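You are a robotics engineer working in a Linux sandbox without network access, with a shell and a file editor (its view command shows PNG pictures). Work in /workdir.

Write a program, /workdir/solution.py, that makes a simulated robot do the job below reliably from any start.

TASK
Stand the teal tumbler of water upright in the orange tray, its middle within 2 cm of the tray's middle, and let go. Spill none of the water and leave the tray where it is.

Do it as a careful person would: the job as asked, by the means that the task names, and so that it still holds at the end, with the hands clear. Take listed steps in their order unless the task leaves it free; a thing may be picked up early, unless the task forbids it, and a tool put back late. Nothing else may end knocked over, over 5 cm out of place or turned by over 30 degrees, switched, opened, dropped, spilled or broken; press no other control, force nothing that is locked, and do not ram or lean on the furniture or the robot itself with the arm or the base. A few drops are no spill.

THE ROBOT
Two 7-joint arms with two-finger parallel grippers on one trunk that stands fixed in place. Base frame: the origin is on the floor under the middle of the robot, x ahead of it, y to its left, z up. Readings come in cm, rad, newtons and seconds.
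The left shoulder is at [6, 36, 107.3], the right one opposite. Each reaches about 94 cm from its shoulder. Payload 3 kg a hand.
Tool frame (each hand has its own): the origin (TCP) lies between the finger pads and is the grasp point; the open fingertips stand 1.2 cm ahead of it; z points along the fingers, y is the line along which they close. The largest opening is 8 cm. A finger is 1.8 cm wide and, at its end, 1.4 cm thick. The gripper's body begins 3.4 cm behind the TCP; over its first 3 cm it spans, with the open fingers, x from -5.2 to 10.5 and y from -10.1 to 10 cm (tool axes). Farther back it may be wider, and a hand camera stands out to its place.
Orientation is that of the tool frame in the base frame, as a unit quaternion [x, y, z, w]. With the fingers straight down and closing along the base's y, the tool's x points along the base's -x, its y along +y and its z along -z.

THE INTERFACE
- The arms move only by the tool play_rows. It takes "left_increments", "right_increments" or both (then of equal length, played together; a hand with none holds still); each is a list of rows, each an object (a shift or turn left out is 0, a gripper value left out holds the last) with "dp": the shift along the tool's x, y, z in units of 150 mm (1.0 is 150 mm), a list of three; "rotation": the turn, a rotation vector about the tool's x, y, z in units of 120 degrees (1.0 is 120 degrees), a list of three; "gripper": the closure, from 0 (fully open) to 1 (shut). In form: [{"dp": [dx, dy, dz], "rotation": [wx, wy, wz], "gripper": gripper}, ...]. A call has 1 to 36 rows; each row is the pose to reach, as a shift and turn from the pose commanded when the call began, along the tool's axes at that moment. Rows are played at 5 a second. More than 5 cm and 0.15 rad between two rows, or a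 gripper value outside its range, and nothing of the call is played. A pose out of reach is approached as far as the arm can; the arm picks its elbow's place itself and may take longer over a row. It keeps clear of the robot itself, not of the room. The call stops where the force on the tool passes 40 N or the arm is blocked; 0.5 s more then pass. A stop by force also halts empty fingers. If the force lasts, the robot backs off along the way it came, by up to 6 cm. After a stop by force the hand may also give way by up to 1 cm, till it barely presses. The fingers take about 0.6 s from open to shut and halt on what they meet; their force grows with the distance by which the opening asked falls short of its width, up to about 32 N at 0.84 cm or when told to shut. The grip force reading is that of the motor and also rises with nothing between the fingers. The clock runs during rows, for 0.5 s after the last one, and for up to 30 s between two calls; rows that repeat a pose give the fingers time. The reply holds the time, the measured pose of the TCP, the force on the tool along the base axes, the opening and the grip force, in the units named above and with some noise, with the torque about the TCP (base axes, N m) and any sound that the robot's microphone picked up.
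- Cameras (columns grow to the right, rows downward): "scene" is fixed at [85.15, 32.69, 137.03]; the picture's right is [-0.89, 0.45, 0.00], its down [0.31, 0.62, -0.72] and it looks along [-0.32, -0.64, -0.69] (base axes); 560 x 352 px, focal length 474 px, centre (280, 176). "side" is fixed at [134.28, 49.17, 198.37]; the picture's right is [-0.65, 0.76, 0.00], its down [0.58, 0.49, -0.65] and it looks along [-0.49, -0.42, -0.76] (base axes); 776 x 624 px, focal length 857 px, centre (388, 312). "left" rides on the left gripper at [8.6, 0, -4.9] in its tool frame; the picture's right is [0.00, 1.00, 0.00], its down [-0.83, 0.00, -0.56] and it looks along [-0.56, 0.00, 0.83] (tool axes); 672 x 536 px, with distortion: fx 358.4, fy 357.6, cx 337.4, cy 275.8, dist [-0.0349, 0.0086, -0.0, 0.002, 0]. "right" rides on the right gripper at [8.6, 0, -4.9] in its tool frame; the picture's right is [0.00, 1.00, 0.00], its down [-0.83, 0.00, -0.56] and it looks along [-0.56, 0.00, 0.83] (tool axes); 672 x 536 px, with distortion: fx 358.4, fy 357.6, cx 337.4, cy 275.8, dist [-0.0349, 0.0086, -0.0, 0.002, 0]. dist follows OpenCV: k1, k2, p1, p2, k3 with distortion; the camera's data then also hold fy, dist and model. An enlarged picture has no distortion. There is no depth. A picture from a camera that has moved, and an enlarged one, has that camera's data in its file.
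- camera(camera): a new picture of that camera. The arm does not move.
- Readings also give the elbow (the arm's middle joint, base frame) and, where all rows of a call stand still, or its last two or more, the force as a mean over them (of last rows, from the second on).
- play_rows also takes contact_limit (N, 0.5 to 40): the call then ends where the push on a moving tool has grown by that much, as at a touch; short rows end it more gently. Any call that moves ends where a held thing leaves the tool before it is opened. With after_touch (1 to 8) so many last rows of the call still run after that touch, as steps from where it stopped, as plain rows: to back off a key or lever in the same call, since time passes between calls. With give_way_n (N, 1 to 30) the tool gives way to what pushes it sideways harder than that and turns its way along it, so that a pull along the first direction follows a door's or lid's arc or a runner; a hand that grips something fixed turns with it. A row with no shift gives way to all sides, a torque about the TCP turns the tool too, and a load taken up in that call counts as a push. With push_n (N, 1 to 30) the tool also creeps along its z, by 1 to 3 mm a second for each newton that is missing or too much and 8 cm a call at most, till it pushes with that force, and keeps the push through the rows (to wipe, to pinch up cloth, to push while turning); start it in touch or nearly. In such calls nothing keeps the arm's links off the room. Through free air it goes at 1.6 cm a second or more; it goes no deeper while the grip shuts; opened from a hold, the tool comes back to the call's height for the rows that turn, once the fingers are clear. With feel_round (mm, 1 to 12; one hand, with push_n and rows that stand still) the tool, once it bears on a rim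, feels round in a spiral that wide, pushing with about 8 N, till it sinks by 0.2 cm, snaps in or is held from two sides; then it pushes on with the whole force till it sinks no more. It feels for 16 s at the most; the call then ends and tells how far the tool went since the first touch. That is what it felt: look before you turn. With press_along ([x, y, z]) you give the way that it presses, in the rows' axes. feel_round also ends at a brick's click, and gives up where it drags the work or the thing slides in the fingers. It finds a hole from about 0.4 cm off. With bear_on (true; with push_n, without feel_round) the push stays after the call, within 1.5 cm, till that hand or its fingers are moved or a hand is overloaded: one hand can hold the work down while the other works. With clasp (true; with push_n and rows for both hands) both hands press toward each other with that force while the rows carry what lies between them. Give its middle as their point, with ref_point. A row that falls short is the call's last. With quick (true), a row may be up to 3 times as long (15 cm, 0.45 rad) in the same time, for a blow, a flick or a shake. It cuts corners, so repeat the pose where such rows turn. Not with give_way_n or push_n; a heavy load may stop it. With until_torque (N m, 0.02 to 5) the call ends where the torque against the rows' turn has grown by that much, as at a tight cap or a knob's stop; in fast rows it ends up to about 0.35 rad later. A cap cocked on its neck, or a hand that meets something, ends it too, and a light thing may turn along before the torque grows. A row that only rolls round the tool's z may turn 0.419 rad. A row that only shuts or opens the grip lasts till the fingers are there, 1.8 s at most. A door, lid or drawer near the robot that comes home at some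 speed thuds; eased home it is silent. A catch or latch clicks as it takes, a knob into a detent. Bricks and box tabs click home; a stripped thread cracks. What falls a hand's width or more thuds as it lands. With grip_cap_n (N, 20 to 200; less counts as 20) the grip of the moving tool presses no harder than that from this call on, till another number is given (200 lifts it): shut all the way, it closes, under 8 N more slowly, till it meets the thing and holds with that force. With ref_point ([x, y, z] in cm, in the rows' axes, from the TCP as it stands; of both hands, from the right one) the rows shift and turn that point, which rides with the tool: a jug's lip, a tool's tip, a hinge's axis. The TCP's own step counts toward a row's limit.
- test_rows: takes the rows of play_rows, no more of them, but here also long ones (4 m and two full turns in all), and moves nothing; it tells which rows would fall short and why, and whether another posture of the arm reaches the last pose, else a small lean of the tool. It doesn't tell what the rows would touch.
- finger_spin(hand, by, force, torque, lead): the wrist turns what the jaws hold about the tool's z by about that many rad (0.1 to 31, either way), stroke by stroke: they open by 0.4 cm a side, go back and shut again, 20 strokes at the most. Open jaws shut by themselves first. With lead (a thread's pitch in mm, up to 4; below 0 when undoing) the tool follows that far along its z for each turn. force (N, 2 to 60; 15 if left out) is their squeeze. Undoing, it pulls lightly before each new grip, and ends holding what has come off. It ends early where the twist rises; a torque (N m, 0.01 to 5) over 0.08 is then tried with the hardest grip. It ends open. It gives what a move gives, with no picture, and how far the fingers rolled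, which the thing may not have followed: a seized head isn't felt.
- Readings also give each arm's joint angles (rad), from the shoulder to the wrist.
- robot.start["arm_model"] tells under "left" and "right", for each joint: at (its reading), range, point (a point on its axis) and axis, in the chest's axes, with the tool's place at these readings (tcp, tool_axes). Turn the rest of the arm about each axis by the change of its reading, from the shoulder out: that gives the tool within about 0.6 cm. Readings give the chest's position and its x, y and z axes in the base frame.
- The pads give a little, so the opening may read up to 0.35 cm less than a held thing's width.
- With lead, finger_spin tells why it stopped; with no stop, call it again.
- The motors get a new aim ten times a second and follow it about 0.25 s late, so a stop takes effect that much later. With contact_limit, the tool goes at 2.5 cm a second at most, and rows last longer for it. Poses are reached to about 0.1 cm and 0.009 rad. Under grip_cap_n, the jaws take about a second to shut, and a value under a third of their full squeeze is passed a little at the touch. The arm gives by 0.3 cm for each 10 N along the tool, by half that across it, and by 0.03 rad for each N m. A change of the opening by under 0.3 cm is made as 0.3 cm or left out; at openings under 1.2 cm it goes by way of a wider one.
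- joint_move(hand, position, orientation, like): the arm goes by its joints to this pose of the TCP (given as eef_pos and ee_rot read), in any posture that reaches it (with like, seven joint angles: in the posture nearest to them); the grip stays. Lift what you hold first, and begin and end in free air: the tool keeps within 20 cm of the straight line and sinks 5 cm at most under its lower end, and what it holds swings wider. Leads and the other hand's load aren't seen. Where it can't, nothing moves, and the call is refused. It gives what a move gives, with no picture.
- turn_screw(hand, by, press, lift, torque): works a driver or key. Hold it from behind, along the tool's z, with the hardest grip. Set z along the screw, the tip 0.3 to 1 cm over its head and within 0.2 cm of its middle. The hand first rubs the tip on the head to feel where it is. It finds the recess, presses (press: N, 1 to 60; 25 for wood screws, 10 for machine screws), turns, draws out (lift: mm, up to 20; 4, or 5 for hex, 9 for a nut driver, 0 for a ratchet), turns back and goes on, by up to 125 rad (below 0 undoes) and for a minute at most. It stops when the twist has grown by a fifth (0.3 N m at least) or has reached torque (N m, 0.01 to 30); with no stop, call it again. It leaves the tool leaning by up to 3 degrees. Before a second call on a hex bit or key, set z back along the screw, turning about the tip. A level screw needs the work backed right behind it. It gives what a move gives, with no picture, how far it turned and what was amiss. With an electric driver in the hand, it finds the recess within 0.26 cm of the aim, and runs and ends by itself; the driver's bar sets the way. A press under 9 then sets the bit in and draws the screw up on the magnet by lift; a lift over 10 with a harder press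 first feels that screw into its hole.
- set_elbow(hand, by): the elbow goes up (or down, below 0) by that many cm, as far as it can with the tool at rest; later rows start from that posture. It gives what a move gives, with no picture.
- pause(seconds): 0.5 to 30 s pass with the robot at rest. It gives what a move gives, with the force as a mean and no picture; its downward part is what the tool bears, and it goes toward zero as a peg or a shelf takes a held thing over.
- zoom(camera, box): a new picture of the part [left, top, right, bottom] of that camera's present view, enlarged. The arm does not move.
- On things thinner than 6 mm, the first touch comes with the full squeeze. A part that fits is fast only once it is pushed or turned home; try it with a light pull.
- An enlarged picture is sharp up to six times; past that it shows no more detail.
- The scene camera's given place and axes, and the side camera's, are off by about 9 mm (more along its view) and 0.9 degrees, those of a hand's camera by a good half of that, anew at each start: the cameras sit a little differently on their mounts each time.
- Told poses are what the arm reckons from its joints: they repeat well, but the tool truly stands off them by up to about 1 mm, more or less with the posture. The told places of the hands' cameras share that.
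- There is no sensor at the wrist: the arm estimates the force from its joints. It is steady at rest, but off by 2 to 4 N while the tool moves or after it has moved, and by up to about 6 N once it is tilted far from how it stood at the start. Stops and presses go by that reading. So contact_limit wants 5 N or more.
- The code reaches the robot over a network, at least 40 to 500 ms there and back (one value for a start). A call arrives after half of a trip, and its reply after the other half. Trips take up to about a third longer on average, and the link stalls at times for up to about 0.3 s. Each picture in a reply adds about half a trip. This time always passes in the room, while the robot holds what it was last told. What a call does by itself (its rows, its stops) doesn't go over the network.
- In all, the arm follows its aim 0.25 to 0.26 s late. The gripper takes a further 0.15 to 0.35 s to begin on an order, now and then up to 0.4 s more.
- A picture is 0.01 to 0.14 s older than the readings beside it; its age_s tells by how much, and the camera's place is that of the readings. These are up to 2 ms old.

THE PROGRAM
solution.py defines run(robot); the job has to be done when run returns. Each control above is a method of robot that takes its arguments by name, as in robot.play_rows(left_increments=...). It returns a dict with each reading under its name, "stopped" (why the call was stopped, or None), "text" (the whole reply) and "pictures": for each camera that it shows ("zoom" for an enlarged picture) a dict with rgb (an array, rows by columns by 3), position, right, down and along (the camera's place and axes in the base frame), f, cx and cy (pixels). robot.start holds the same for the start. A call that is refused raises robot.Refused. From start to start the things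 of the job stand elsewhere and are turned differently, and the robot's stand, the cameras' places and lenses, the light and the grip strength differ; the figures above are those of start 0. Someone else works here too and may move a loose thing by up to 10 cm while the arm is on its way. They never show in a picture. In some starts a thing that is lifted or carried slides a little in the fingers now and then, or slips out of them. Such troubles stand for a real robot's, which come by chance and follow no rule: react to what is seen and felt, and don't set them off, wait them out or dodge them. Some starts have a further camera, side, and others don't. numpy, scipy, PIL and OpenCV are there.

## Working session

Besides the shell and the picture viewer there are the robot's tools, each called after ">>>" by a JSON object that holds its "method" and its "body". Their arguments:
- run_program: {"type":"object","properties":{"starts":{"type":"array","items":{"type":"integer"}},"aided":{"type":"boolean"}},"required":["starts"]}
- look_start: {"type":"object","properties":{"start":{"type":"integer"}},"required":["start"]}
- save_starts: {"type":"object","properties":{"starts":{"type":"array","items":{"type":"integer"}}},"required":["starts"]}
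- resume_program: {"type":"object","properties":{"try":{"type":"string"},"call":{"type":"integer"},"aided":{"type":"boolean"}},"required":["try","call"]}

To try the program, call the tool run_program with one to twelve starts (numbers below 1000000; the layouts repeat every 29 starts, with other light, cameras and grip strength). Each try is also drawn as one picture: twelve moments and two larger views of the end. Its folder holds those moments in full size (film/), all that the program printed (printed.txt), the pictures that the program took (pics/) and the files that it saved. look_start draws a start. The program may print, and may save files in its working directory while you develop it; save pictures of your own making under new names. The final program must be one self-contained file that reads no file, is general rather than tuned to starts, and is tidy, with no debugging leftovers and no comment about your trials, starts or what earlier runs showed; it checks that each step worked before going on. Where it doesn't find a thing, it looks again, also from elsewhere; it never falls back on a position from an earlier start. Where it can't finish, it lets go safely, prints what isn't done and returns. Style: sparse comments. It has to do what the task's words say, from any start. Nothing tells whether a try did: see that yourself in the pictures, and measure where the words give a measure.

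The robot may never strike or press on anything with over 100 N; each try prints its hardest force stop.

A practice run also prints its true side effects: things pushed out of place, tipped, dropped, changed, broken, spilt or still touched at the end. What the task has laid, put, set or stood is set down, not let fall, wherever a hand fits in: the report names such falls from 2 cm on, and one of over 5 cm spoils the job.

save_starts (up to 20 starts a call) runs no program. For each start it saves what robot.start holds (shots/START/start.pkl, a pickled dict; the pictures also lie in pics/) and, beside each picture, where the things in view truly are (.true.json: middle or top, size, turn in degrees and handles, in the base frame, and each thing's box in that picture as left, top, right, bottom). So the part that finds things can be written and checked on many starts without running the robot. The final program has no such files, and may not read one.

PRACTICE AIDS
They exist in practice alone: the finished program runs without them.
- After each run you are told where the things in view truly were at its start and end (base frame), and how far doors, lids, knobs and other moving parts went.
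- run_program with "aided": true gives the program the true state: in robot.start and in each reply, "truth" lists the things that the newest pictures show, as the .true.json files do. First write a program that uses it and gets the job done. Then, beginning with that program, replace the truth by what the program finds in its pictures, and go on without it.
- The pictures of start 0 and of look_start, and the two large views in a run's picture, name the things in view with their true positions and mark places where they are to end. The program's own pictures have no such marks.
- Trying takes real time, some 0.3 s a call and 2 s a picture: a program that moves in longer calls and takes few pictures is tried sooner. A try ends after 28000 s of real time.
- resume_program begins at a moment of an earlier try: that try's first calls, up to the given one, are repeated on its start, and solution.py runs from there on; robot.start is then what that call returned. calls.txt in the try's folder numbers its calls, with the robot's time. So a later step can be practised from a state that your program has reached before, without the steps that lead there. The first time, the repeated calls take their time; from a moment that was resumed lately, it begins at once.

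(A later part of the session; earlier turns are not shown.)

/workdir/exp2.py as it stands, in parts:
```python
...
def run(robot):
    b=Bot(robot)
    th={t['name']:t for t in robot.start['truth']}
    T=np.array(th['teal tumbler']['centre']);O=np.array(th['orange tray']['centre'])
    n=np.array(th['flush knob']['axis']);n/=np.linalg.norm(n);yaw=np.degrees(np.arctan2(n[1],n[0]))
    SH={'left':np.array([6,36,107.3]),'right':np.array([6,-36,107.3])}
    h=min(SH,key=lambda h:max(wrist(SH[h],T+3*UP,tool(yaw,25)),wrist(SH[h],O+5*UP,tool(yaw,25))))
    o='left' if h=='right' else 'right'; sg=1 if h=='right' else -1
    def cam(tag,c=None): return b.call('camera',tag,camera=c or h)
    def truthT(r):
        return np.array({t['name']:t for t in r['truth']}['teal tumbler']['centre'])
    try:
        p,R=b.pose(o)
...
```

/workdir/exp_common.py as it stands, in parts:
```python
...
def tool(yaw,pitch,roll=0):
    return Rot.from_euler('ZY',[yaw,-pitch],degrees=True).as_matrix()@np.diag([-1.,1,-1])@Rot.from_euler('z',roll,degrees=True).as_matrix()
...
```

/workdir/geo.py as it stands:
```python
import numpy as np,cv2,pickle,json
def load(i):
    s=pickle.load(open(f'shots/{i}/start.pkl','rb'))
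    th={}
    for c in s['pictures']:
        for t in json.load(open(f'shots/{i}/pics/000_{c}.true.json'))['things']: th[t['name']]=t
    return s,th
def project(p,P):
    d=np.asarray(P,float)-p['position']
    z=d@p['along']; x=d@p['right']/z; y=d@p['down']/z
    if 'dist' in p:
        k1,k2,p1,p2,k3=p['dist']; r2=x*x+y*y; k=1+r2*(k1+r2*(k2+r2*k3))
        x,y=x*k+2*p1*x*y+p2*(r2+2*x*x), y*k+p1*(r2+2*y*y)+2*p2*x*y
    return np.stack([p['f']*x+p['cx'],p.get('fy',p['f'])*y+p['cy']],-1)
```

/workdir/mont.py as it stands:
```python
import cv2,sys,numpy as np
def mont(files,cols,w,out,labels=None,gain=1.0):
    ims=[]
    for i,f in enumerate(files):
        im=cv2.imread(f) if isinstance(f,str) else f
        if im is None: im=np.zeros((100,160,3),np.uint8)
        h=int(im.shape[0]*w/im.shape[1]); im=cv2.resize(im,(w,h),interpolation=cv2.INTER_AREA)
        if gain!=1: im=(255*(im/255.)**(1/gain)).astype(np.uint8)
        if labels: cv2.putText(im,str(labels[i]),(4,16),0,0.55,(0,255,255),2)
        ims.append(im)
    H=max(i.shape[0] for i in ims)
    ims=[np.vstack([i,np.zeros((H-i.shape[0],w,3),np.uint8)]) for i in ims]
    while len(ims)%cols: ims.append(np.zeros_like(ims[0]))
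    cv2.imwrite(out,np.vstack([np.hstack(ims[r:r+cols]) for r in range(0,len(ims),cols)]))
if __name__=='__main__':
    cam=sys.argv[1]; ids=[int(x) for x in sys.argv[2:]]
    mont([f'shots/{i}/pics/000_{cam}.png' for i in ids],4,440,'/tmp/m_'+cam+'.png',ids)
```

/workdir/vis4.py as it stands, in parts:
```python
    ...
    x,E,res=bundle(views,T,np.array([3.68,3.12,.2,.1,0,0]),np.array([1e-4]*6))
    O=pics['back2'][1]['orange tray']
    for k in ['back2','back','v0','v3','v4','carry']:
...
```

View /workdir/start0/pics/000_scene.png

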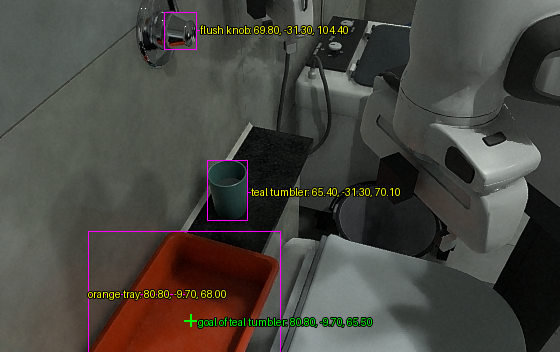

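```bash
cd /workdir && python mont.py scene 0 1 2 3 4 5 6 7 8 9 10 11 12 13 14 15 16 17 18 19 && cat vis1.py vis3.py | head -120; python kin.py
```

```text
from vis0 import *
import glob,os,time
def cup(shape):
    rt,rb,zb,zt,e1,e2=shape
    D=C*(1+e1*np.cos(2*A)+e2*np.sin(2*A))[:,None]
    return np.vstack([D*(rb-zb)+0*UP,D*rb+zb*UP,D*rt+(10-zt)*UP,D*(rt-zt)+10*UP])
def bundle(views,x0,shape,sig):
    x=np.r_[x0,np.zeros(6),shape]
    for reach in (14,8,4,3):
        for v in views: v.mount=x[3:9]
        E=[edges(v,cup(x[9:])+x[:3],reach)[0] for v in views]
        def f(x):
            P=cup(x[9:])+x[:3]
            r=np.concatenate([outside(v.outline(P,x[3:9]),e) for v,e in zip(views,E)])
            sg=reach/6
            r=np.sign(r)*np.sqrt(np.log1p((r/sg)**2))*sg
            return np.r_[r/1.5,x[3:6]/np.array([.3,.3,.6]),x[6:9]/0.007,(x[9:]-shape)/sig]
        x=least_squares(f,x,x_scale=[1]*6+[.03]*3+[1]*4+[.1,.1],max_nfev=25).x
    for v in views: v.mount=x[3:9]
    res=[outside(v.outline(cup(x[9:])+x[:3]),e) for v,e in zip(views,E)]
    return x,E,res
def single(v,p,shape):
    for reach in (14,8,4,3):
        e=edges(v,cup(shape)+p,reach)[0]
        p=least_squares(lambda q:outside(v.outline(cup(shape)+q),e),p,loss='cauchy',f_scale=reach/6).x
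    return p
if __name__=='__main__':
  np.set_printoptions(precision=3,suppress=True,linewidth=200)
  for keys,sig in [(['v0','v1','v2','v3','v4','v5','v6','pre'],[1,1,.1,.05,.02,.02]),(['v0','v1','v2','v3'],[1e-4]*4+[.01,.01]),(['v1','v2','v3','pre'],[1e-4]*4+[.01,.01]),(['v3','v4','v5','v6','pre'],[1e-4]*4+[.01,.01]),(['v1','v2','v3','v6','pre'],[1e-4]*4+[.01,.01])]:
    print(keys)
    for d in sorted(glob.glob('runs/004_*')):
        s,log,h,pics=loadrun(os.path.basename(d))
        T=np.array(pics['v0'][1]['teal tumbler']['centre'])-5*UP
        views=[View(pics[k][0]) for k in keys]
        x,E,res=bundle(views,T,np.array([3.68,3.12,.2,.1,0,0]),np.array(sig))
        g=[r for t,n,r in log if t=='grip' and n=='play_rows'][0]
        R=Rot.from_quat(g[h+'_ee_rot']).as_matrix()
        p=single(View(pics['grip'][0],x[3:9]),x[:3],x[9:])
        pa=single(View(pics['near'][0],x[3:9]),x[:3],x[9:])
        n=np.cross(R[:,1],UP)
        print(d[9:],h,'err(n,lat,z)',np.array([(x[:3]-T)@n,(x[:3]-T)@R[:,1],x[2]-T[2]]),'gripped lat %.3f'%((p-g[h+'_eef_pos'])@R[:,1]),'near',pa-x[:3],'shape',x[9:13],'ell %.3f %.0f yaw %.0f'%(np.hypot(*x[13:]),(np.degrees(np.arctan2(x[14],x[13]))/2-pics['v0'][1]['teal tumbler']['yaw'])%180,pics['v0'][1]['teal tumbler']['yaw']),'med %.2f'%np.median(np.abs(np.concatenate(res))),g[h+'_gripper_width'])
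from vis1 import *
np.set_printoptions(precision=3,suppress=True,linewidth=200)
nom=np.array([[0,1,0],[-0.8271,0,-0.5621],[-0.5621,0,0.8271]])
def getpics(d,mode):
    s,log,h,pics=loadrun(d); st=dict(s); out={}; offs=[]
    for t,n,r in log:
        st.update(r)
        if h in r['pictures']:
            pic=dict(r['pictures'][h])
            R=Rot.from_quat(st[h+'_ee_rot']).as_matrix(); p=np.array(st[h+'_eef_pos'])
            ax=np.array([pic['right'],pic['down'],pic['along']])
            offs.append(pic['position']-p-(ax.T@nom)@[8.6,0,-4.9])
            if mode=='b': pic['position']=p+(ax.T@nom)@[8.6,0,-4.9]
            if mode=='c':
                pic['position']=p+R@[8.6,0,-4.9]; pic['right'],pic['down'],pic['along']=nom@R.T
            out[t]=(pic,p,R)
    if mode=='d':
        for t in out: out[t][0]['position']=out[t][0]['position']-np.mean(offs[:4],0)
    return h,pics,out,np.array(offs)
for mode in 'abcd':
  for keys in (['v0','v1','v2','v3'],['v0','v1','v2','v3','v6','pre']):
    o=[]
    for d in sorted(glob.glob('runs/004_*')):
        h,pics,P,offs=getpics(os.path.basename(d),mode)
        T=np.array(pics['v0'][1]['teal tumbler']['centre'])-5*UP
        views=[View(P[k][0]) for k in keys]
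        x,E,res=bundle(views,T,np.array([3.68,3.12,.2,.1,0,0]),np.array([1e-4]*6))
        pic,p,R=P['v6']; v=View(pic,x[3:9]); lum=v.rgb.mean(2); pts=[]
        for sg in(-1,1):
            best=[]
            for z in np.arange(-0.6,1.6,0.05):
                ys=np.arange(2.5,5.2,0.005)
                uv=v.project(p+np.c_[0*ys,sg*ys,0*ys+z]@R.T)
                l=map_coordinates(lum,[uv[:,1],uv[:,0]],order=1)
                bg=np.median(l[:150]); fg=l.min()
                best.append(np.nan if fg>0.7*bg else ys[np.argmax(l<(bg+fg)/2)])
            pts.append(np.nanmin(best))
        n=np.cross(R[:,1],UP)
        o.append([(pts[1]-pts[0])/2,sum(pts)/2,(x[:3]-T)@n,(x[:3]-T)@R[:,1],x[2]-T[2],np.median(np.abs(np.concatenate(res))),offs.std(0).mean()])
    o=np.array(o); print(mode,keys,'\n  lat',o[:,0],'\n  half',o[:,1],'\n  n',o[:,2],'\n  y',o[:,3],'\n  z',o[:,4],'\n  med',o[:,5],o[:,6].mean())
32.65490162288045 39.279187873478236 [  7.44  -4.69 -10.7 ] [ 0.  0. 10.]
 0 yaw  -45 dT  6.5 dO 10.9  | L  15: 77.7 75.6  25: 75.5 73.5  30: 74.7 72.7 | R  15: 50.0 69.9  25: 48.9 69.1  30: 48.4 68.8
 1 yaw  -45 dT  9.1 dO 10.9  | L  15: 75.1 75.6  25: 72.9 73.5  30: 72.1 72.7 | R  15: 49.1 69.9  25: 48.1 69.1  30: 47.7 68.8
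 2 yaw    0 dT  4.4 dO 11.0  | L  15: 61.7 51.6  25: 59.8 49.8  30: 59.1 49.3 | R  15: 74.1 84.3  25: 72.3 82.8  30: 71.6 82.2
 3 yaw    0 dT  7.1 dO 11.0  | L  15: 72.6 56.6  25: 70.7 54.7  30: 70.0 54.1 | R  15: 65.8 83.9  25: 63.9 82.2  30: 63.2 81.6
 4 yaw    0 dT  4.2 dO 10.9  | L  15: 74.2 51.9  25: 72.4 50.2  30: 71.7 49.6 | R  15: 61.8 80.5  25: 59.9 79.0  30: 59.3 78.4
 5 yaw    0 dT 12.5 dO 10.9  | L  15: 68.6 51.9  25: 67.0 50.2  30: 66.4 49.6 | R  15: 54.0 80.5  25: 52.2 79.0  30: 51.6 78.4
 6 yaw    0 dT 10.3 dO 11.0  | L  15: 56.6 47.0  25: 54.9 45.4  30: 54.3 44.9 | R  15: 59.3 85.3  25: 57.6 83.9  30: 57.0 83.3
 7 yaw  -45 dT 10.9 dO 12.0  | L  15: 74.0 75.8  25: 71.9 73.7  30: 71.1 72.9 | R  15: 43.0 73.4  25: 42.0 72.7  30: 41.7 72.4
 8 yaw    0 dT  7.9 dO 10.9  | L  15: 69.2 56.7  25: 67.3 54.8  30: 66.6 54.2 | R  15: 67.3 83.9  25: 65.4 82.2  30: 64.7 81.6
 9 yaw    0 dT 10.0 dO 11.0  | L  15: 72.7 56.4  25: 70.9 54.5  30: 70.2 53.9 | R  15: 61.6 87.5  25: 59.7 85.9  30: 59.0 85.2
10 yaw    0 dT  3.9 dO 11.0  | L  15: 69.5 56.6  25: 67.5 54.7  30: 66.8 54.1 | R  15: 74.1 83.9  25: 72.2 82.2  30: 71.5 81.6
11 yaw    0 dT  9.3 dO 13.2  | L  15: 69.8 49.6  25: 68.1 47.8  30: 67.4 47.3 | R  15: 57.5 81.3  25: 55.7 79.8  30: 55.1 79.2
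12 yaw    0 dT  3.8 dO 12.7  | L  15: 79.2 59.0  25: 77.4 57.2  30: 76.6 56.5 | R  15: 66.4 70.6  25: 64.4 68.8  30: 63.7 68.1
13 yaw    0 dT  4.6 dO 11.0  | L  15: 64.6 51.6  25: 62.7 49.8  30: 62.0 49.3 | R  15: 69.2 84.3  25: 67.4 82.8  30: 66.7 82.2
14 yaw  -45 dT 12.7 dO 10.9  | L  15: 71.8 75.6  25: 69.7 73.5  30: 69.0 72.7 | R  15: 45.3 69.9  25: 44.3 69.1  30: 44.0 68.8
15 yaw    0 dT  3.7 dO 10.9  | L  15: 62.6 51.7  25: 60.7 49.9  30: 60.0 49.3 | R  15: 74.0 84.3  25: 72.2 82.8  30: 71.5 82.2
16 yaw    0 dT  8.6 dO 12.9  | L  15: 65.7 49.8  25: 63.9 48.1  30: 63.3 47.6 | R  15: 61.3 82.1  25: 59.5 80.6  30: 58.8 80.0
17 yaw  -45 dT 11.2 dO 10.9  | L  15: 73.8 75.6  25: 71.7 73.5  30: 70.9 72.7 | R  15: 42.5 69.9  25: 41.5 69.1  30: 41.2 68.8
18 yaw    0 dT  7.1 dO 10.9  | L  15: 62.9 51.9  25: 61.1 50.2  30: 60.4 49.6 | R  15: 66.5 80.5  25: 64.7 79.0  30: 64.0 78.4
19 yaw  -45 dT 10.5 dO 10.9  | L  15: 75.3 75.6  25: 73.2 73.5  30: 72.4 72.7 | R  15: 39.1 69.9  25: 38.0 69.1  30: 37.7 68.8
20 yaw  -45 dT 10.7 dO 12.3  | L  15: 73.7 74.7  25: 71.6 72.6  30: 70.8 71.8 | R  15: 46.3 70.8  25: 45.3 70.0  30: 45.0 69.8
21 yaw    0 dT  7.7 dO 11.1  | L  15: 72.4 56.4  25: 70.5 54.5  30: 69.8 53.9 | R  15: 65.0 84.7  25: 63.1 83.1  30: 62.4 82.4
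22 yaw    0 dT  6.0 dO 11.0  | L  15: 64.4 51.7  25: 62.6 50.0  30: 61.9 49.4 | R  15: 66.8 88.2  25: 65.0 86.7  30: 64.3 86.1
23 yaw  -45 dT  9.6 dO 10.9  | L  15: 74.5 75.6  25: 72.4 73.5  30: 71.6 72.7 | R  15: 51.4 69.9  25: 50.4 69.1  30: 50.0 68.8
24 yaw    0 dT  6.9 dO 10.9  | L  15: 67.8 56.5  25: 65.9 54.6  30: 65.2 53.9 | R  15: 70.4 87.5  25: 68.6 85.9  30: 67.8 85.2
25 yaw    0 dT  3.7 dO 10.9  | L  15: 68.4 51.7  25: 66.6 49.9  30: 65.9 49.3 | R  15: 66.7 84.3  25: 64.8 82.8  30: 64.1 82.2
26 yaw  -45 dT 12.0 dO 10.9  | L  15: 73.1 75.6  25: 71.0 73.5  30: 70.2 72.7 | R  15: 41.5 69.9  25: 40.6 69.1  30: 40.2 68.8
27 yaw    0 dT  6.2 dO 11.0  | L  15: 70.1 51.6  25: 68.3 49.8  30: 67.6 49.3 | R  15: 61.6 84.3  25: 59.7 82.8  30: 59.0 82.2
28 yaw    0 dT  4.9 dO 11.0  | L  15: 63.2 47.0  25: 61.5 45.4  30: 60.8 44.9 | R  15: 61.4 85.3  25: 59.7 83.9  30: 59.0 83.3
```

View /tmp/m_scene.png

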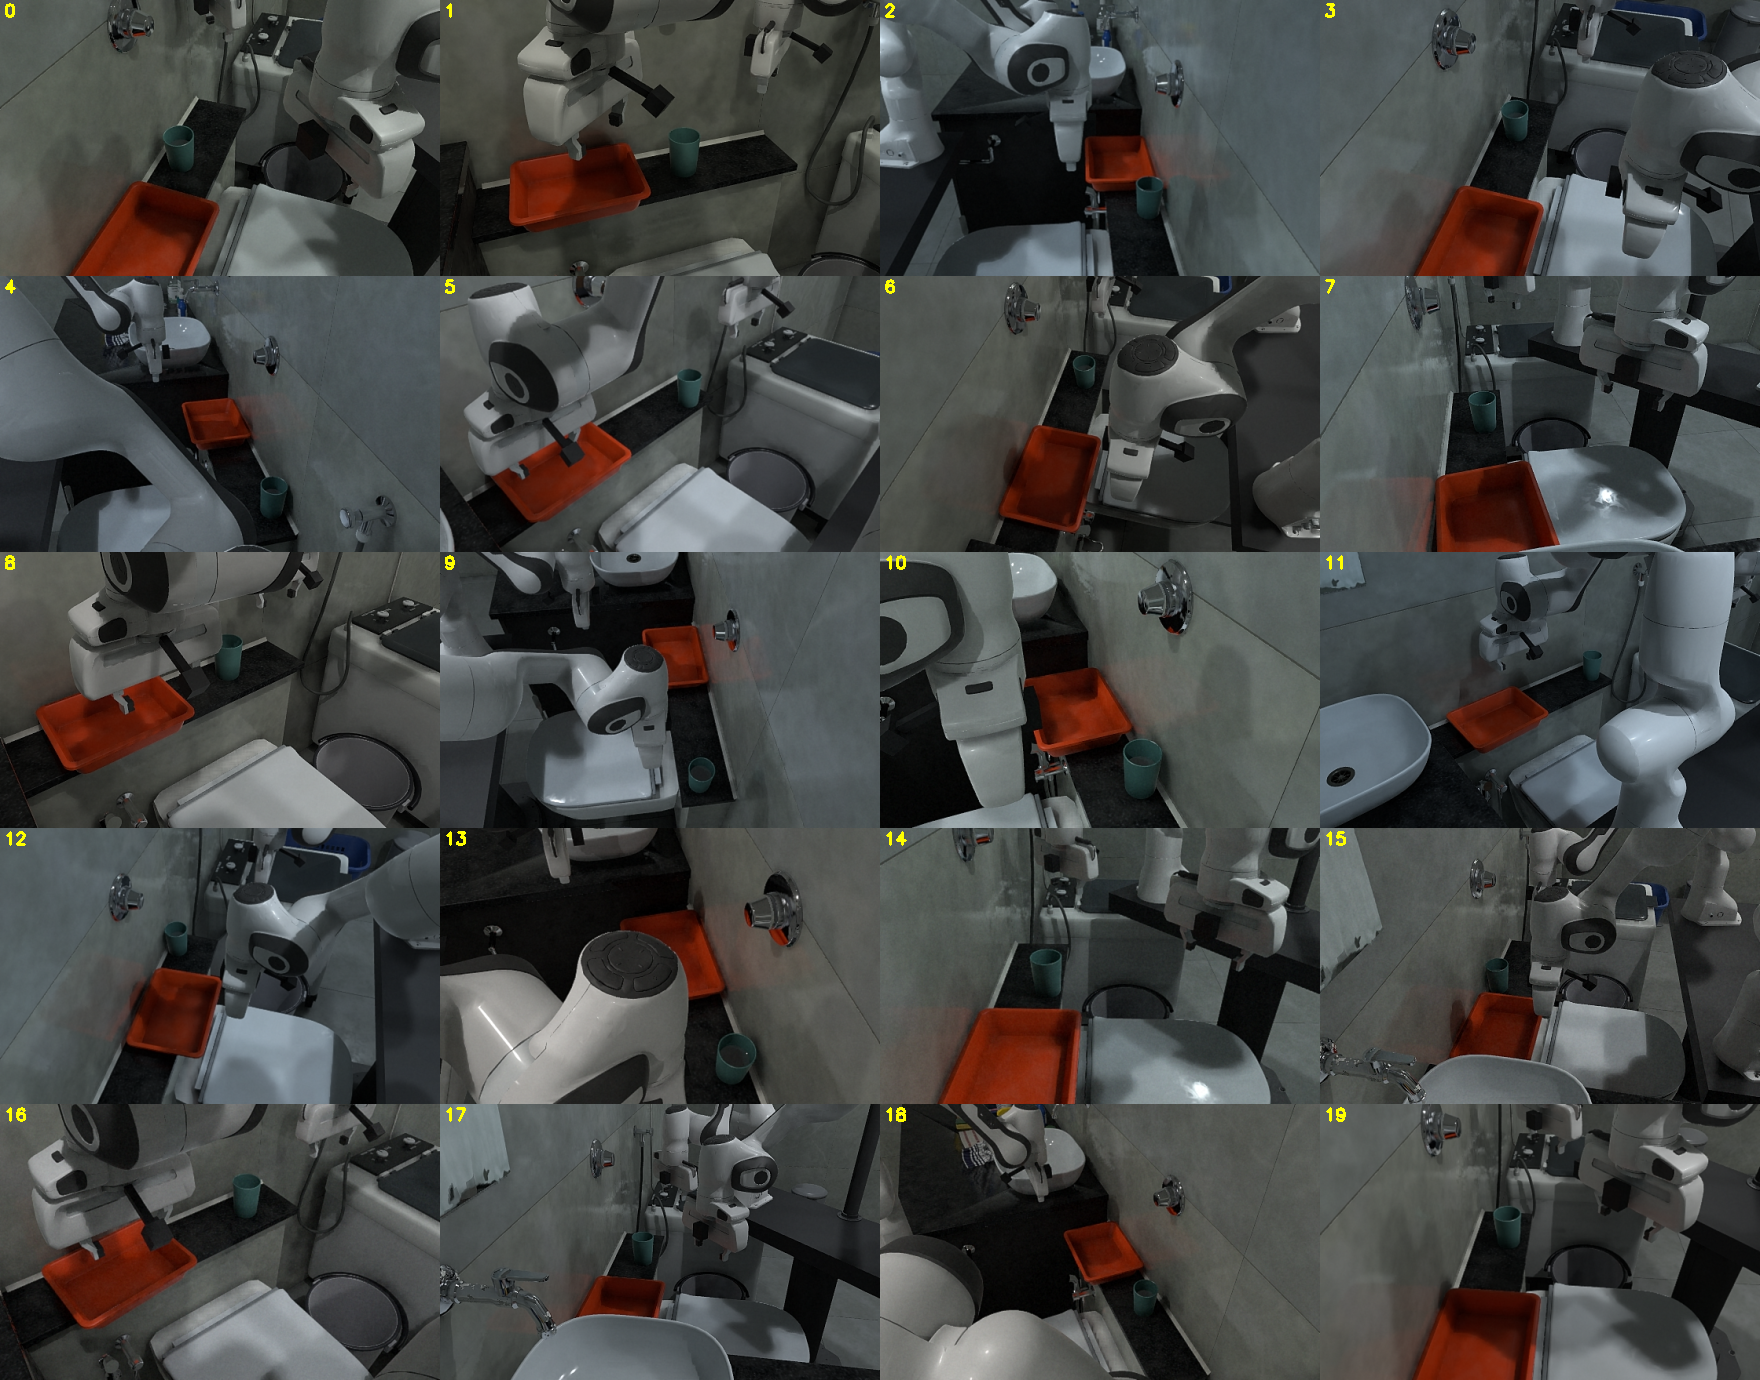

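```bash
mkdir -p /workdir/dev && cd /workdir && cat > dev/part1.py <<'EOF'
"""Stand the teal tumbler upright in the middle of the orange tray. Lengths in cm, angles in degrees."""
import cv2
import numpy as np
from scipy.optimize import least_squares
from scipy.spatial.transform import Rotation

UP = np.array([0.0, 0.0, 1.0])
CUP_HEIGHT, CUP_RIM, CUP_FOOT = 10.0, 3.68, 3.12
TRAY_LENGTH, TRAY_WIDTH, TRAY_HEIGHT, TRAY_FLOOR = 27.6, 21.2, 5.8, 0.4
SKIRTING = 1.0

CAMERA_PLACE = np.array([8.6, 0.0, -4.9])
CAMERA_AXES = np.array([[0, 1, 0], [-0.8271, 0, -0.5621], [-0.5621, 0, 0.8271]])
MOUNT_SPREAD = np.array([0.3, 0.3, 0.6, 0.4, 0.4, 0.4])


def turn(axes, angles):
    return Rotation.from_euler(axes, angles, degrees=True).as_matrix()


def ahead(heading):
    return turn("z", heading)[:, 0]


def flat_distance(a, b):
    return np.hypot(a[0] - b[0], a[1] - b[1])


# ---------------------------------------------------------------- shapes

def ring(radius, z):
    angle = np.linspace(0, 2 * np.pi, 72, endpoint=False)
    return np.c_[radius * np.cos(angle), radius * np.sin(angle), np.full(72, z)]


def rounded_box(length, width, radius, z):
    half = np.array([length / 2, width / 2, 0])
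    arc = ring(radius, z)[1::2]
    corners = arc + np.sign(arc) * (half - radius) * [1, 1, 0]
    sides = [np.linspace(corners[i - 1], corners[i], 12) for i in (0, 9, 18, 27)]
    return np.vstack([corners, *sides])


CUP = np.vstack([ring(CUP_FOOT - 0.2, 0), ring(CUP_FOOT, 0.2),
                 ring(CUP_RIM, CUP_HEIGHT - 0.1), ring(CUP_RIM - 0.1, CUP_HEIGHT)])
TRAY = np.vstack([rounded_box(21.8, 15.8, 1.5, 0), rounded_box(TRAY_LENGTH, TRAY_WIDTH, 2.2, 5.0),
                  rounded_box(TRAY_LENGTH, TRAY_WIDTH, 2.2, 5.4),
                  rounded_box(TRAY_LENGTH - 1.5, TRAY_WIDTH - 1.5, 1.5, TRAY_HEIGHT)])


def cup_at(pose):
    """pose: the middle of the foot."""
    return CUP + pose[:3]


def tray_at(pose):
    """pose: the middle of the foot and the heading of the long side."""
    return TRAY @ turn("z", pose[3]).T + pose[:3]


def normals(polygon):
    side = np.roll(polygon, -1, axis=0) - polygon
    return np.c_[side[:, 1], -side[:, 0]] / (np.linalg.norm(side, axis=1, keepdims=True) + 1e-9)


def outside(polygon, pixels):
    """Signed distance of pixels from a convex polygon."""
    if len(polygon) < 3:
        return np.full(len(pixels), 1e3)
    normal = normals(polygon)
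    return (pixels @ normal.T - (normal * polygon).sum(axis=1)).max(axis=1)


# ---------------------------------------------------------------- vision

class View:
    """An undistorted picture with its camera and its teal and orange patches."""

    def __init__(self, picture, tool=None, mount=None):
        if tool is None:
            self.origin = np.array(picture["position"], float)
            axes = [picture["right"], picture["down"], picture["along"]]
        else:
            self.origin = tool[0] + tool[1] @ CAMERA_PLACE
            axes = CAMERA_AXES @ tool[1].T
        self.axes = Rotation.from_matrix(axes).as_matrix()
        self.mount = np.zeros(6) if mount is None else mount
        self.focal = np.array([picture["f"], picture.get("fy", picture["f"])])
        self.centre = np.array([picture["cx"], picture["cy"]])
        rgb = np.asarray(picture["rgb"], np.float32)
        self.size = np.array(rgb.shape[1::-1])
        if picture.get("dist") is not None:
            lens = np.diag([*self.focal, 1.0])
            lens[:2, 2] = self.centre
            maps = cv2.initUndistortRectifyMap(lens, np.array(picture["dist"], float), None, lens,
                                               rgb.shape[1::-1], cv2.CV_32FC1)
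            rgb = cv2.remap(rgb, *maps, cv2.INTER_LINEAR, borderMode=cv2.BORDER_REPLICATE)
        self.rgb = rgb = cv2.GaussianBlur(rgb, (0, 0), 0.9)
        log = np.log(rgb + 6)
        tint = log[..., 1:2] - log[..., [0, 2]]
        grey = (rgb.min(axis=2) > 35) & (np.abs(tint).max(axis=2) < 0.22)
        if grey.sum() > 2000:
            tint -= np.median(tint[grey], axis=0)
        teal = (tint[..., 0] > 0.2) & (np.abs(tint[..., 1]) < 0.14) & (rgb[..., 1] > 20)
        orange = (tint[..., 0] < -0.75) & (rgb[..., 0] > 35)
        self.patches = {"teal": self._patches(teal, 150), "orange": self._patches(orange, 1000)}
        self.light = np.where(teal | orange, np.nan, log.mean(axis=2)).astype(np.float32)

    @staticmethod
    def _patches(mask, least):
        mask = cv2.morphologyEx(mask.astype(np.uint8), cv2.MORPH_OPEN, np.ones((3, 3), np.uint8))
        found = cv2.findContours(mask, cv2.RETR_EXTERNAL, cv2.CHAIN_APPROX_NONE)[0]
        found = sorted(found, key=cv2.contourArea, reverse=True)
        if not found or cv2.contourArea(found[0]) < least:
            return []
        return [c[:, 0] for c in found if cv2.contourArea(c) > 0.1 * cv2.contourArea(found[0])]

    def within(self, pixels, margin):
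        return np.all((pixels >= margin) & (pixels <= self.size - 1 - margin), axis=-1)

    def project(self, points):
        """Pixels of the points, and whether they lie before the camera."""
        local = ((points - self.origin) @ self.axes.T - self.mount[:3]) @ turn("xyz", self.mount[3:]).T
        return self.centre + self.focal * local[..., :2] / np.maximum(local[..., 2:], 0.5), local[..., 2] > 0.5

    def outline(self, points):
        pixels, before = self.project(points)
        pixels = pixels[before]
        if len(pixels) < 3:
            return pixels
        return pixels[cv2.convexHull(pixels.astype(np.float32), returnPoints=False)[:, 0]]

    def pixel_size(self, place):
        return np.linalg.norm(place[:3] - self.origin) / self.focal[0]

    def guess(self, colour, area, height=None):
        """Rough place of a patch: at a known height, or else as far off as its size tells."""
        moments = cv2.moments(cv2.convexHull(self.patches[colour][0]))
        middle = np.array([moments["m10"], moments["m01"]]) / moments["m00"]
        ray = np.r_[(middle - self.centre) / self.focal, 1] @ self.axes
        if height is not None and ray[2] < -0.2:
            return self.origin + ray * (height - self.origin[2]) / ray[2]
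        return self.origin + ray * self.focal[0] * np.sqrt(area / moments["m00"])

    def border(self, colour):
        """Pixels on the convex stretches of the patches' borders."""
        kept = np.vstack([p[outside(cv2.convexHull(p)[:, 0].astype(float), p) > -2.5]
                          for p in self.patches[colour]]).astype(float)
        kept = kept[self.within(kept, 4)]
        return kept[::len(kept) // 120 + 1]

    def edges(self, points, reach):
        """Sub-pixel edges near the outline of the points, and the number of places tried."""
        polygon = self.outline(points)
        if len(polygon) < 3:
            return np.zeros((0, 2)), 0
        run = np.r_[0, np.cumsum(np.linalg.norm(np.roll(polygon, -1, axis=0) - polygon, axis=1))]
        at = np.linspace(0, run[-1], 160, endpoint=False)
        side = np.searchsorted(run, at, "right") - 1
        normal = normals(polygon)[side]
        pixels = polygon[side] + (at - run[side])[:, None] * np.c_[-normal[:, 1], normal[:, 0]]
        shown = self.within(pixels, reach + 2)
        pixels, normal = pixels[shown], normal[shown]
        if not len(pixels):
            return pixels, 0
        offset = np.arange(-reach - 1, reach + 1.01, 0.5)
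        lines = (pixels[:, None] + offset[:, None] * normal[:, None]).astype(np.float32)
        profile = np.sqrt(cv2.remap(self.rgb, lines, None, cv2.INTER_CUBIC).clip(0) + 4)
        change = profile[:, 2:] - profile[:, :-2]
        change = np.sqrt(change.mean(axis=2) ** 2 + 9 * change.var(axis=2))
        before, here, after, offset = change[:, :-2], change[:, 1:-1], change[:, 2:], offset[2:-2]
        score = (here >= before) * (here > after) * here * np.exp(-(offset / reach) ** 2)
        exact = offset + 0.25 * (before - after) / np.minimum(before - 2 * here + after, -1e-6)
        shift = exact[np.arange(len(pixels)), score.argmax(axis=1)]
        return (pixels + shift[:, None] * normal)[score.max(axis=1) > 0.08], len(pixels)

    def edge_match(self, points):
        """Share of the outline in view that lies on an edge."""
        found, tried = self.edges(points, 5)
        return (np.abs(outside(self.outline(points), found)) < 1.5).sum() / max(tried, 30)

    def patch_match(self, points, colour, slack):
        """Share of the patches' border that lies within slack of the outline."""
        if not self.patches[colour]:
            return 0.0
        gap = outside(self.outline(points), self.border(colour)) * self.pixel_size(points.mean(axis=0))
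        return (np.abs(gap) < slack).sum() / max(len(gap), 20)


def soften(residuals, scale):
    return np.sign(residuals) * np.sqrt(np.log1p((residuals / scale) ** 2))


def fit(views, shape, start, spread, colour=None, scales=(), reaches=(), mount=None):
    """Pose of a shape, from colour patches and then from edges; with mount, that is refined in place too."""
    start = np.array(start, float)
    count = len(start)
    prior, x = start, start
    if mount is not None:
        prior, x, spread = np.r_[start, np.zeros(6)], np.r_[start, mount], np.r_[spread, MOUNT_SPREAD]

    def pose_of(x):
        if mount is not None:
            mount[:] = x[count:]
        return x[:count]

    def solve(x, marks, loss):
        def residuals(z):
            points = shape(pose_of(prior + z * spread))
            gaps = [loss(view, outside(view.outline(points), pixels)) for view, pixels in marks]
            return np.concatenate([*gaps, z])
        result = least_squares(residuals, (x - prior) / spread, x_scale="jac", max_nfev=30, ftol=1e-4)
        return prior + result.x * spread, result.cost

    cost = np.inf
    borders = [(view, view.border(colour)) for view in views if scales and view.patches[colour]]
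    for scale in scales:
        # A border inside the outline may be that of something in front, so it counts for less.
        x, cost = solve(x, borders, lambda view, gap: np.where(gap > 0, 1.0, 0.5) * soften(
            gap * view.pixel_size(start), np.where(gap > 0, scale, 0.5 * scale)))
    for reach in reaches:
        found = [(view, view.edges(shape(pose_of(x)), reach)[0]) for view in views]
        x, cost = solve(x, found, lambda view, gap: 0.5 * soften(gap, reach / 6))
    return pose_of(x), cost


def find_tray(views, level=None, last=None):
    """The tray's pose, or None."""
    views = [view for view in views if view.patches["orange"]]
    starts = []
    for view in views:
        place = view.guess("orange", 450, None if level is None else level + 3) - 3 * UP
        place[2] = place[2] if level is None else level
        starts += [np.r_[place, heading] for heading in (0, 45, 90, 135)]
    if not starts:
        return None
    if last is not None:
        starts.append(last)
    spread = np.array([20, 20, 20 if level is None else 0.05, 60])
    scales = (4, 1.5) if level is None else (3, 1, 0.3)
    pose = min((fit(views, tray_at, start, spread, "orange", scales) for start in starts), key=lambda f: f[1])[0]
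    slack = 2.0 if level is None else 0.5
    return pose if max(view.patch_match(tray_at(pose), "orange", slack) for view in views) > 0.4 else None


def find_cup(views, level, doubt):
    """The tumbler's rough place on a level known to within doubt, or None."""
    views = [view for view in views if view.patches["teal"]]
    starts = [np.r_[view.guess("teal", 70, level + 5.5)[:2], level] for view in views]
    if not starts:
        return None
    spread = np.array([20, 20, doubt])
    place = min((fit(views, cup_at, start, spread, "teal", (3, 1)) for start in starts), key=lambda f: f[1])[0]
    return place if max(view.patch_match(cup_at(place), "teal", 1.5) for view in views) > 0.5 else None


def find_wall(views, cup, tray, headings):
    """Heading into the wall and its distance from the origin, from where the dark ledge ends; or None."""
    along, across = np.meshgrid(np.arange(-30, 30, 0.5), np.arange(0, 18, 0.15))
    best, wall = 8.0, None
    for heading in headings:
        inward = ahead(heading)
        near = cup + inward * max(0, (tray[:3] - cup) @ inward + 5)
        grid = near + along[..., None] * np.cross(UP, inward) + across[..., None] * inward
        for view in views:
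            pixels, before = view.project(grid)
            light = cv2.remap(view.light, pixels.astype(np.float32), None, cv2.INTER_LINEAR)
            light[~(before & view.within(pixels, 2))] = np.nan
            step = np.nan_to_num((light[4:] - light[:-4]).clip(0, 1.5)).sum(axis=1) * 0.5
            if step.max() > best:
                best = step.max()
                wall = heading, near @ inward + across[step.argmax() + 2, 0] + SKIRTING
    return wall
EOF
cat > dev/t_start.py <<'EOF'
import sys,time; sys.path[:0]=['/workdir','/workdir/dev']
from part1 import *
from geo import load
from multiprocessing import Pool
np.set_printoptions(precision=1,suppress=True,linewidth=200)
def one(i):
    s,th=load(i); t=time.time()
    views=[View(p) for p in s['pictures'].values()]
    T=np.array(th['teal tumbler']['centre'])-5*UP; O=np.r_[th['orange tray']['centre'][:2],65.1,th['orange tray']['yaw']]
    tray=find_tray(views)
    if tray is None: return f'{i} no tray'
    t1=time.time()-t
    cup=find_cup(views,tray[2],0.3)
    if cup is None: return f'{i} no cup'
    t2=time.time()-t
    b=np.degrees(np.arctan2(cup[1]+tray[1],cup[0]+tray[0]))
    w=find_wall(views,cup,tray,np.arange(b-70,b+70,2))
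    k=th.get('flush knob',{'axis':[1,0,0],'centre':[76.5,7.2,0]}); n=np.array(k['axis']);n=n/np.linalg.norm(n); yaw=np.degrees(np.arctan2(n[1],n[0])); wall=np.array(k['centre'])@n+3.57
    e=tray-O; e[3]=(e[3]+90)%180-90
    ws='none' if w is None else f'{w[0]-yaw:.1f} {w[1]-cup@ahead(w[0])-(wall-T@n):.1f}'
    return f"{i} {th['teal tumbler']['size']} {th['orange tray']['size']} tray {e} cup {cup-T} wall {ws} t {t1:.1f} {t2:.1f} {time.time()-t:.1f} m {np.array([v.patch_match(tray_at(tray),'orange',2) for v in views])} {np.array([v.patch_match(cup_at(cup),'teal',1.5) for v in views])}"
if __name__=='__main__':
    for r in Pool(4).map(one,[int(a) for a in sys.argv[1:]] or range(40)): print(r)
EOF
nproc; OMP_NUM_THREADS=1 python dev/t_start.py
```

```text
2
0 [7.4, 7.2, 10.0] [27.6, 21.3, 5.8] tray [ 0.3  0.2 -0.3  0.7] cup [ 0.5  0.1 -0.8] wall -0.5 0.4 t 4.4 4.9 6.0 m [1. 1. 1. 1.] [0.9 1.  1.  0.7]
1 [7.4, 7.2, 10.0] [27.6, 21.3, 5.8] tray [-0.2 -0.1  0.3  0.6] cup [-0.6  0.1  0.3] wall 0.0 -0.0 t 3.7 4.1 5.3 m [1. 1. 1. 1.] [0.9 1.  1.  1. ]
2 [7.4, 7.2, 10.0] [27.6, 21.3, 5.8] tray [-0.2 -0.6  0.2  0.1] cup [-0.5 -0.5  0. ] wall 0.3 -0.4 t 4.8 5.4 6.7 m [1. 1. 1. 1.] [1.  1.  0.7 0.9]
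3 [7.4, 7.2, 10.0] [27.6, 21.3, 5.8] tray [-1.  -0.4  0.9  1.6] cup [-1.2 -0.4  1.1] wall 0.4 -0.6 t 5.3 5.9 6.7 m [0.7 0.7 1.  1. ] [0.4 1.  1.  1. ]
4 [7.4, 7.2, 10.0] [27.6, 21.3, 5.8] tray [-1.2 -0.7  0.1 -1.4] cup [-0.2 -0.1  0. ] wall 0.4 -1.1 t 3.4 3.7 5.0 m [0.5 0.  1.  1. ] [0.6 0.  1.  0.7]
5 [7.4, 7.2, 10.0] [27.6, 21.3, 5.8] tray [-0.3 -0.9  0.4  0.2] cup [-1.1 -0.2  0.6] wall 0.2 -0.4 t 5.2 5.4 6.7 m [0.8 1.  1.  1. ] [1. 1. 0. 1.]
6 [7.4, 7.2, 10.0] [27.6, 21.3, 5.8] tray [ 0.4 -0.1  0.1  0.2] cup [-0.1 -0.1  0.1] wall 0.3 -0.4 t 2.4 2.8 4.3 m [1. 0. 1. 1.] [1.  1.  1.  0.8]
7 [7.4, 7.2, 10.0] [27.6, 21.3, 5.8] tray [ 0.4 -0.1 -0.5  0.3] cup [-0.9 -0.5 -0.4] wall -0.4 0.4 t 5.4 5.7 7.0 m [0.9 0.8 1.  1. ] [1. 1. 0. 1.]
8 [7.4, 7.2, 10.0] [27.6, 21.3, 5.8] tray [ 0.5  0.5  0.1 -1. ] cup [-0.2 -0.1  0.5] wall -1.3 -0.2 t 5.8 6.3 7.6 m [0.5 1.  1.  1. ] [0.3 1.  1.  0.9]
9 [7.4, 7.2, 10.0] [27.6, 21.3, 5.8] tray [-0.2 -0.1 -0.   0.6] cup [-0.3 -0.3  0.2] wall -1.2 -0.3 t 4.8 5.3 6.6 m [1. 1. 1. 1.] [1. 1. 1. 1.]
10 [7.4, 7.2, 10.0] [27.6, 21.3, 5.8] tray [ 0.5  0.1 -0.1 -0.6] cup [ 0.9  0.5 -0.2] wall 1.1 -0.7 t 4.8 5.3 6.5 m [1. 1. 1. 1.] [1.  1.  0.3 0.9]
11 [7.4, 7.2, 10.0] [27.6, 21.3, 5.8] tray [-0.7 -1.9  3.9  0.8] cup [ 0.1 -2.1  3.9] wall -1.1 -1.3 t 3.8 3.9 5.0 m [0.9 0.  0.6 1. ] [1.  0.  0.  0.9]
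12 [7.4, 7.2, 10.0] [27.6, 21.3, 5.8] tray [ 0.5 -0.2 -0.1 -0.1] cup [ 0.6 -0.2 -0.4] wall 0.8 0.3 t 4.9 5.3 6.5 m [1. 1. 1. 1.] [0.9 1.  1.  1. ]
13 [7.4, 7.2, 10.0] [27.6, 21.3, 5.8] tray [ 0.2 -0.4 -0.3  0.1] cup [-0.1 -0.4 -0.1] wall 1.3 -0.2 t 4.9 5.4 6.2 m [1. 1. 1. 1.] [1.  1.  0.5 1. ]
14 [7.4, 7.2, 10.0] [27.6, 21.3, 5.8] tray [0.  0.3 1.3 0.2] cup [-0.3 -0.1  0.6] wall -0.0 -0.3 t 6.1 6.7 8.1 m [1.  0.6 1.  1. ] [1.  1.  0.  0.9]
15 [7.4, 7.2, 10.0] [27.6, 21.3, 5.8] tray [-0.4  0.1  0.6 -0.6] cup [-0.1 -0.8  0.3] wall -0.0 -0.2 t 2.8 3.0 4.1 m [0.9 0.  1.  1. ] [0.7 1.  0.7 0.7]
16 [7.4, 7.2, 10.0] [27.6, 21.3, 5.8] tray [-0.1 -0.6  0.2 -0.4] cup [-0.8  0.1  0.6] wall -0.1 0.4 t 2.9 3.5 4.8 m [1. 0. 1. 1.] [1. 1. 1. 1.]
17 [7.4, 7.2, 10.0] [27.6, 21.3, 5.8] tray [0.3 0.3 0.6 0.5] cup [ 0.5 -0.1  0.3] wall 0.2 -1.0 t 5.4 5.5 6.5 m [0.9 0.7 1.  1. ] [1. 1. 0. 1.]
18 [7.4, 7.2, 10.0] [27.6, 21.3, 5.8] tray [-0.1 -0.2 -0.1  0.4] cup [-0.3 -0.8  0. ] wall -0.9 0.5 t 2.2 2.5 3.8 m [1. 0. 1. 1.] [0.9 0.  1.  1. ]
19 [7.4, 7.2, 10.0] [27.6, 21.3, 5.8] tray [-0.6 -0.7  0.2  2.3] cup [-0.6 -0.1 -0.1] wall -0.5 -0.3 t 5.3 5.5 6.8 m [1.  0.9 1.  1. ] [1. 1. 0. 1.]
20 [7.4, 7.2, 10.0] [27.6, 21.3, 5.8] tray [-0.4 -0.3  0.4 -0.6] cup [-0.6 -0.4  0.4] wall -0.0 -0.1 t 4.3 4.6 5.9 m [1. 1. 1. 1.] [1. 1. 0. 1.]
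21 [7.4, 7.2, 10.0] [27.6, 21.3, 5.8] tray [ 1.   0.  -0.9  1. ] cup [ 0.7 -0.7 -0.5] wall -1.4 0.2 t 2.6 3.0 4.3 m [1.  0.  1.  0.7] [1.  1.  0.  0.3]
22 [7.4, 7.2, 10.0] [27.6, 21.3, 5.8] tray [ 0.4 -0.1  0.2 -0.4] cup [-0.5  0.4  0.4] wall 0.8 -0.1 t 2.5 2.7 3.9 m [1. 0. 1. 1.] [0.9 1.  0.  1. ]
23 [7.4, 7.2, 10.0] [27.6, 21.3, 5.8] tray [ 0.3 -0.4 -0.8 -0. ] cup [ 0.3 -0.7 -0.9] wall 0.8 -0.4 t 4.8 5.3 6.9 m [1.  1.  1.  0.9] [0.7 1.  1.  0.9]
24 [7.4, 7.2, 10.0] [27.6, 21.3, 5.8] tray [-0.6  0.4 -0.2 -0.4] cup [-0.7 -0.4  0.3] wall 0.2 0.3 t 3.0 3.4 4.0 m [1. 0. 1. 1.] [1.  1.  0.5 1. ]
25 [7.4, 7.2, 10.0] [27.6, 21.3, 5.8] tray [-0.   0.3  0.3  0.3] cup [-0.2 -0.5  0.2] wall -1.1 -0.5 t 2.7 3.2 4.6 m [1. 0. 1. 1.] [0.9 1.  1.  1. ]
26 [7.4, 7.2, 10.0] [27.6, 21.3, 5.8] tray [-0.3  0.4  0.3  0.8] cup [0.1 0.3 0.2] wall 0.2 -0.1 t 3.3 3.6 4.8 m [1. 1. 1. 1.] [1. 1. 0. 1.]
27 [7.4, 7.2, 10.0] [27.6, 21.3, 5.8] tray [-0.3 -0.7  0.1 -0.7] cup [-0.6  0.5  0.4] wall 0.4 0.8 t 1.6 1.7 2.5 m [1. 0. 1. 1.] [0.9 0.  1.  0.8]
28 [7.4, 7.2, 10.0] [27.6, 21.3, 5.8] tray [-1.2 -0.5  0.8 -1.2] cup [-2.3  0.3  1.1] wall 0.4 -0.5 t 6.0 6.4 7.6 m [0.9 1.  1.  1. ] [1. 1. 0. 1.]
29 [7.4, 7.2, 10.0] [27.6, 21.3, 5.8] tray [-0.5  0.5  0.9  0.7] cup [-0.5  0.9  0.8] wall -0.3 0.6 t 6.5 6.9 8.1 m [1.  1.  1.  0.9] [1.  1.  1.  0.9]
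30 [7.4, 7.2, 10.0] [27.6, 21.3, 5.8] tray [-0.2 -0.2  0.1  0.1] cup [-0.  -0.4  0.1] wall -0.2 1.0 t 5.4 6.0 7.3 m [1. 1. 1. 1.] [1. 1. 1. 1.]
31 [7.4, 7.2, 10.0] [27.6, 21.3, 5.8] tray [ 0.1  0.2 -0.6  0.9] cup [ 0.  -0.2 -0.4] wall 0.6 -0.1 t 4.2 4.7 6.1 m [1. 1. 1. 1.] [0.9 1.  1.  0.9]
32 [7.4, 7.2, 10.0] [27.6, 21.3, 5.8] tray [-0.6 -0.3  0.9  0.2] cup [-0.7 -0.4  0.9] wall 0.4 -0.2 t 2.1 2.7 4.1 m [1. 0. 1. 1.] [0.8 1.  1.  1. ]
33 [7.4, 7.2, 10.0] [27.6, 21.3, 5.8] tray [ 0.3 -0.7 -0.6 -0.3] cup [-0.6 -0.   0. ] wall 0.4 0.1 t 1.2 1.8 3.2 m [1.  0.  1.  0.8] [0.4 1.  1.  0.9]
34 [7.4, 7.2, 10.0] [27.6, 21.3, 5.8] tray [-0.5  0.6  0.3 -1.8] cup [-0.1  0.5  0.4] wall -0.9 0.4 t 5.6 5.8 7.5 m [0.8 0.9 1.  0.9] [0. 1. 1. 1.]
35 [7.4, 7.2, 10.0] [27.6, 21.3, 5.8] tray [ 0.5 -0.2 -0.5  0.2] cup [ 0.4 -0.1 -0.6] wall 0.2 1.2 t 2.8 3.1 4.4 m [1. 0. 1. 1.] [1.  1.  0.  0.9]
36 [7.4, 7.2, 10.0] [27.6, 21.3, 5.8] tray [-0.7  0.4  0.5  2.5] cup [-0.6  0.2  0.9] wall -0.1 -0.1 t 6.0 6.2 7.3 m [1.  1.  1.  0.6] [0.6 1.  0.  0.4]
37 [7.4, 7.2, 10.0] [27.6, 21.3, 5.8] tray [0.5 0.7 0.3 0.4] cup [0.2 0.4 0.3] wall -1.1 -0.3 t 1.2 1.4 2.0 m [1.  0.  1.  0.9] [0.9 1.  1.  0.8]
38 [7.4, 7.2, 10.0] [27.6, 21.3, 5.8] tray [-1.3 -0.2  0.8 -1.4] cup [-1.7  0.   0.6] wall 1.0 -1.2 t 1.6 1.7 2.3 m [0.6 0.  1.  1. ] [1.  0.  1.  0.8]
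39 [7.4, 7.2, 10.0] [27.6, 21.3, 5.8] tray [ 0.1 -0.3 -0.3  1.8] cup [ 0.5  0.2 -0.2] wall 0.9 -0.1 t 1.3 1.5 2.1 m [1. 0. 1. 1.] [0.8 1.  0.7 1. ]
```

```bash
cd /workdir && cat > dev/t_show.py <<'EOF'
import sys,time; sys.path[:0]=['/workdir','/workdir/dev']
from part1 import *
from geo import load
from mont import mont
def draw(v,shapes):
    im=(255*(v.rgb[...,::-1]/255).clip(0)**.6).astype(np.uint8).copy()
    for P in shapes:
        o=v.outline(P)
        if len(o)>2: cv2.polylines(im,[o.clip(-1e4,1e4).round().astype(np.int32)],True,(255,0,255),1)
    for c in v.patches:
        if v.patches[c]:
            for q in v.border(c): cv2.circle(im,tuple(q.astype(int)),1,(0,255,255),-1)
    return im
if __name__=='__main__':
    ims=[]
    for i in map(int,sys.argv[1:]):
        s,th=load(i); views=[View(p) for p in s['pictures'].values()]
        tray=find_tray(views); cup=find_cup(views,tray[2],0.3)
        ims+=[draw(v,[tray_at(tray),cup_at(cup)]) for v in views]
    mont(ims,4,480,'/tmp/a.png')
EOF
python dev/t_show.py 11 28 38
```

```text
(no output)
```

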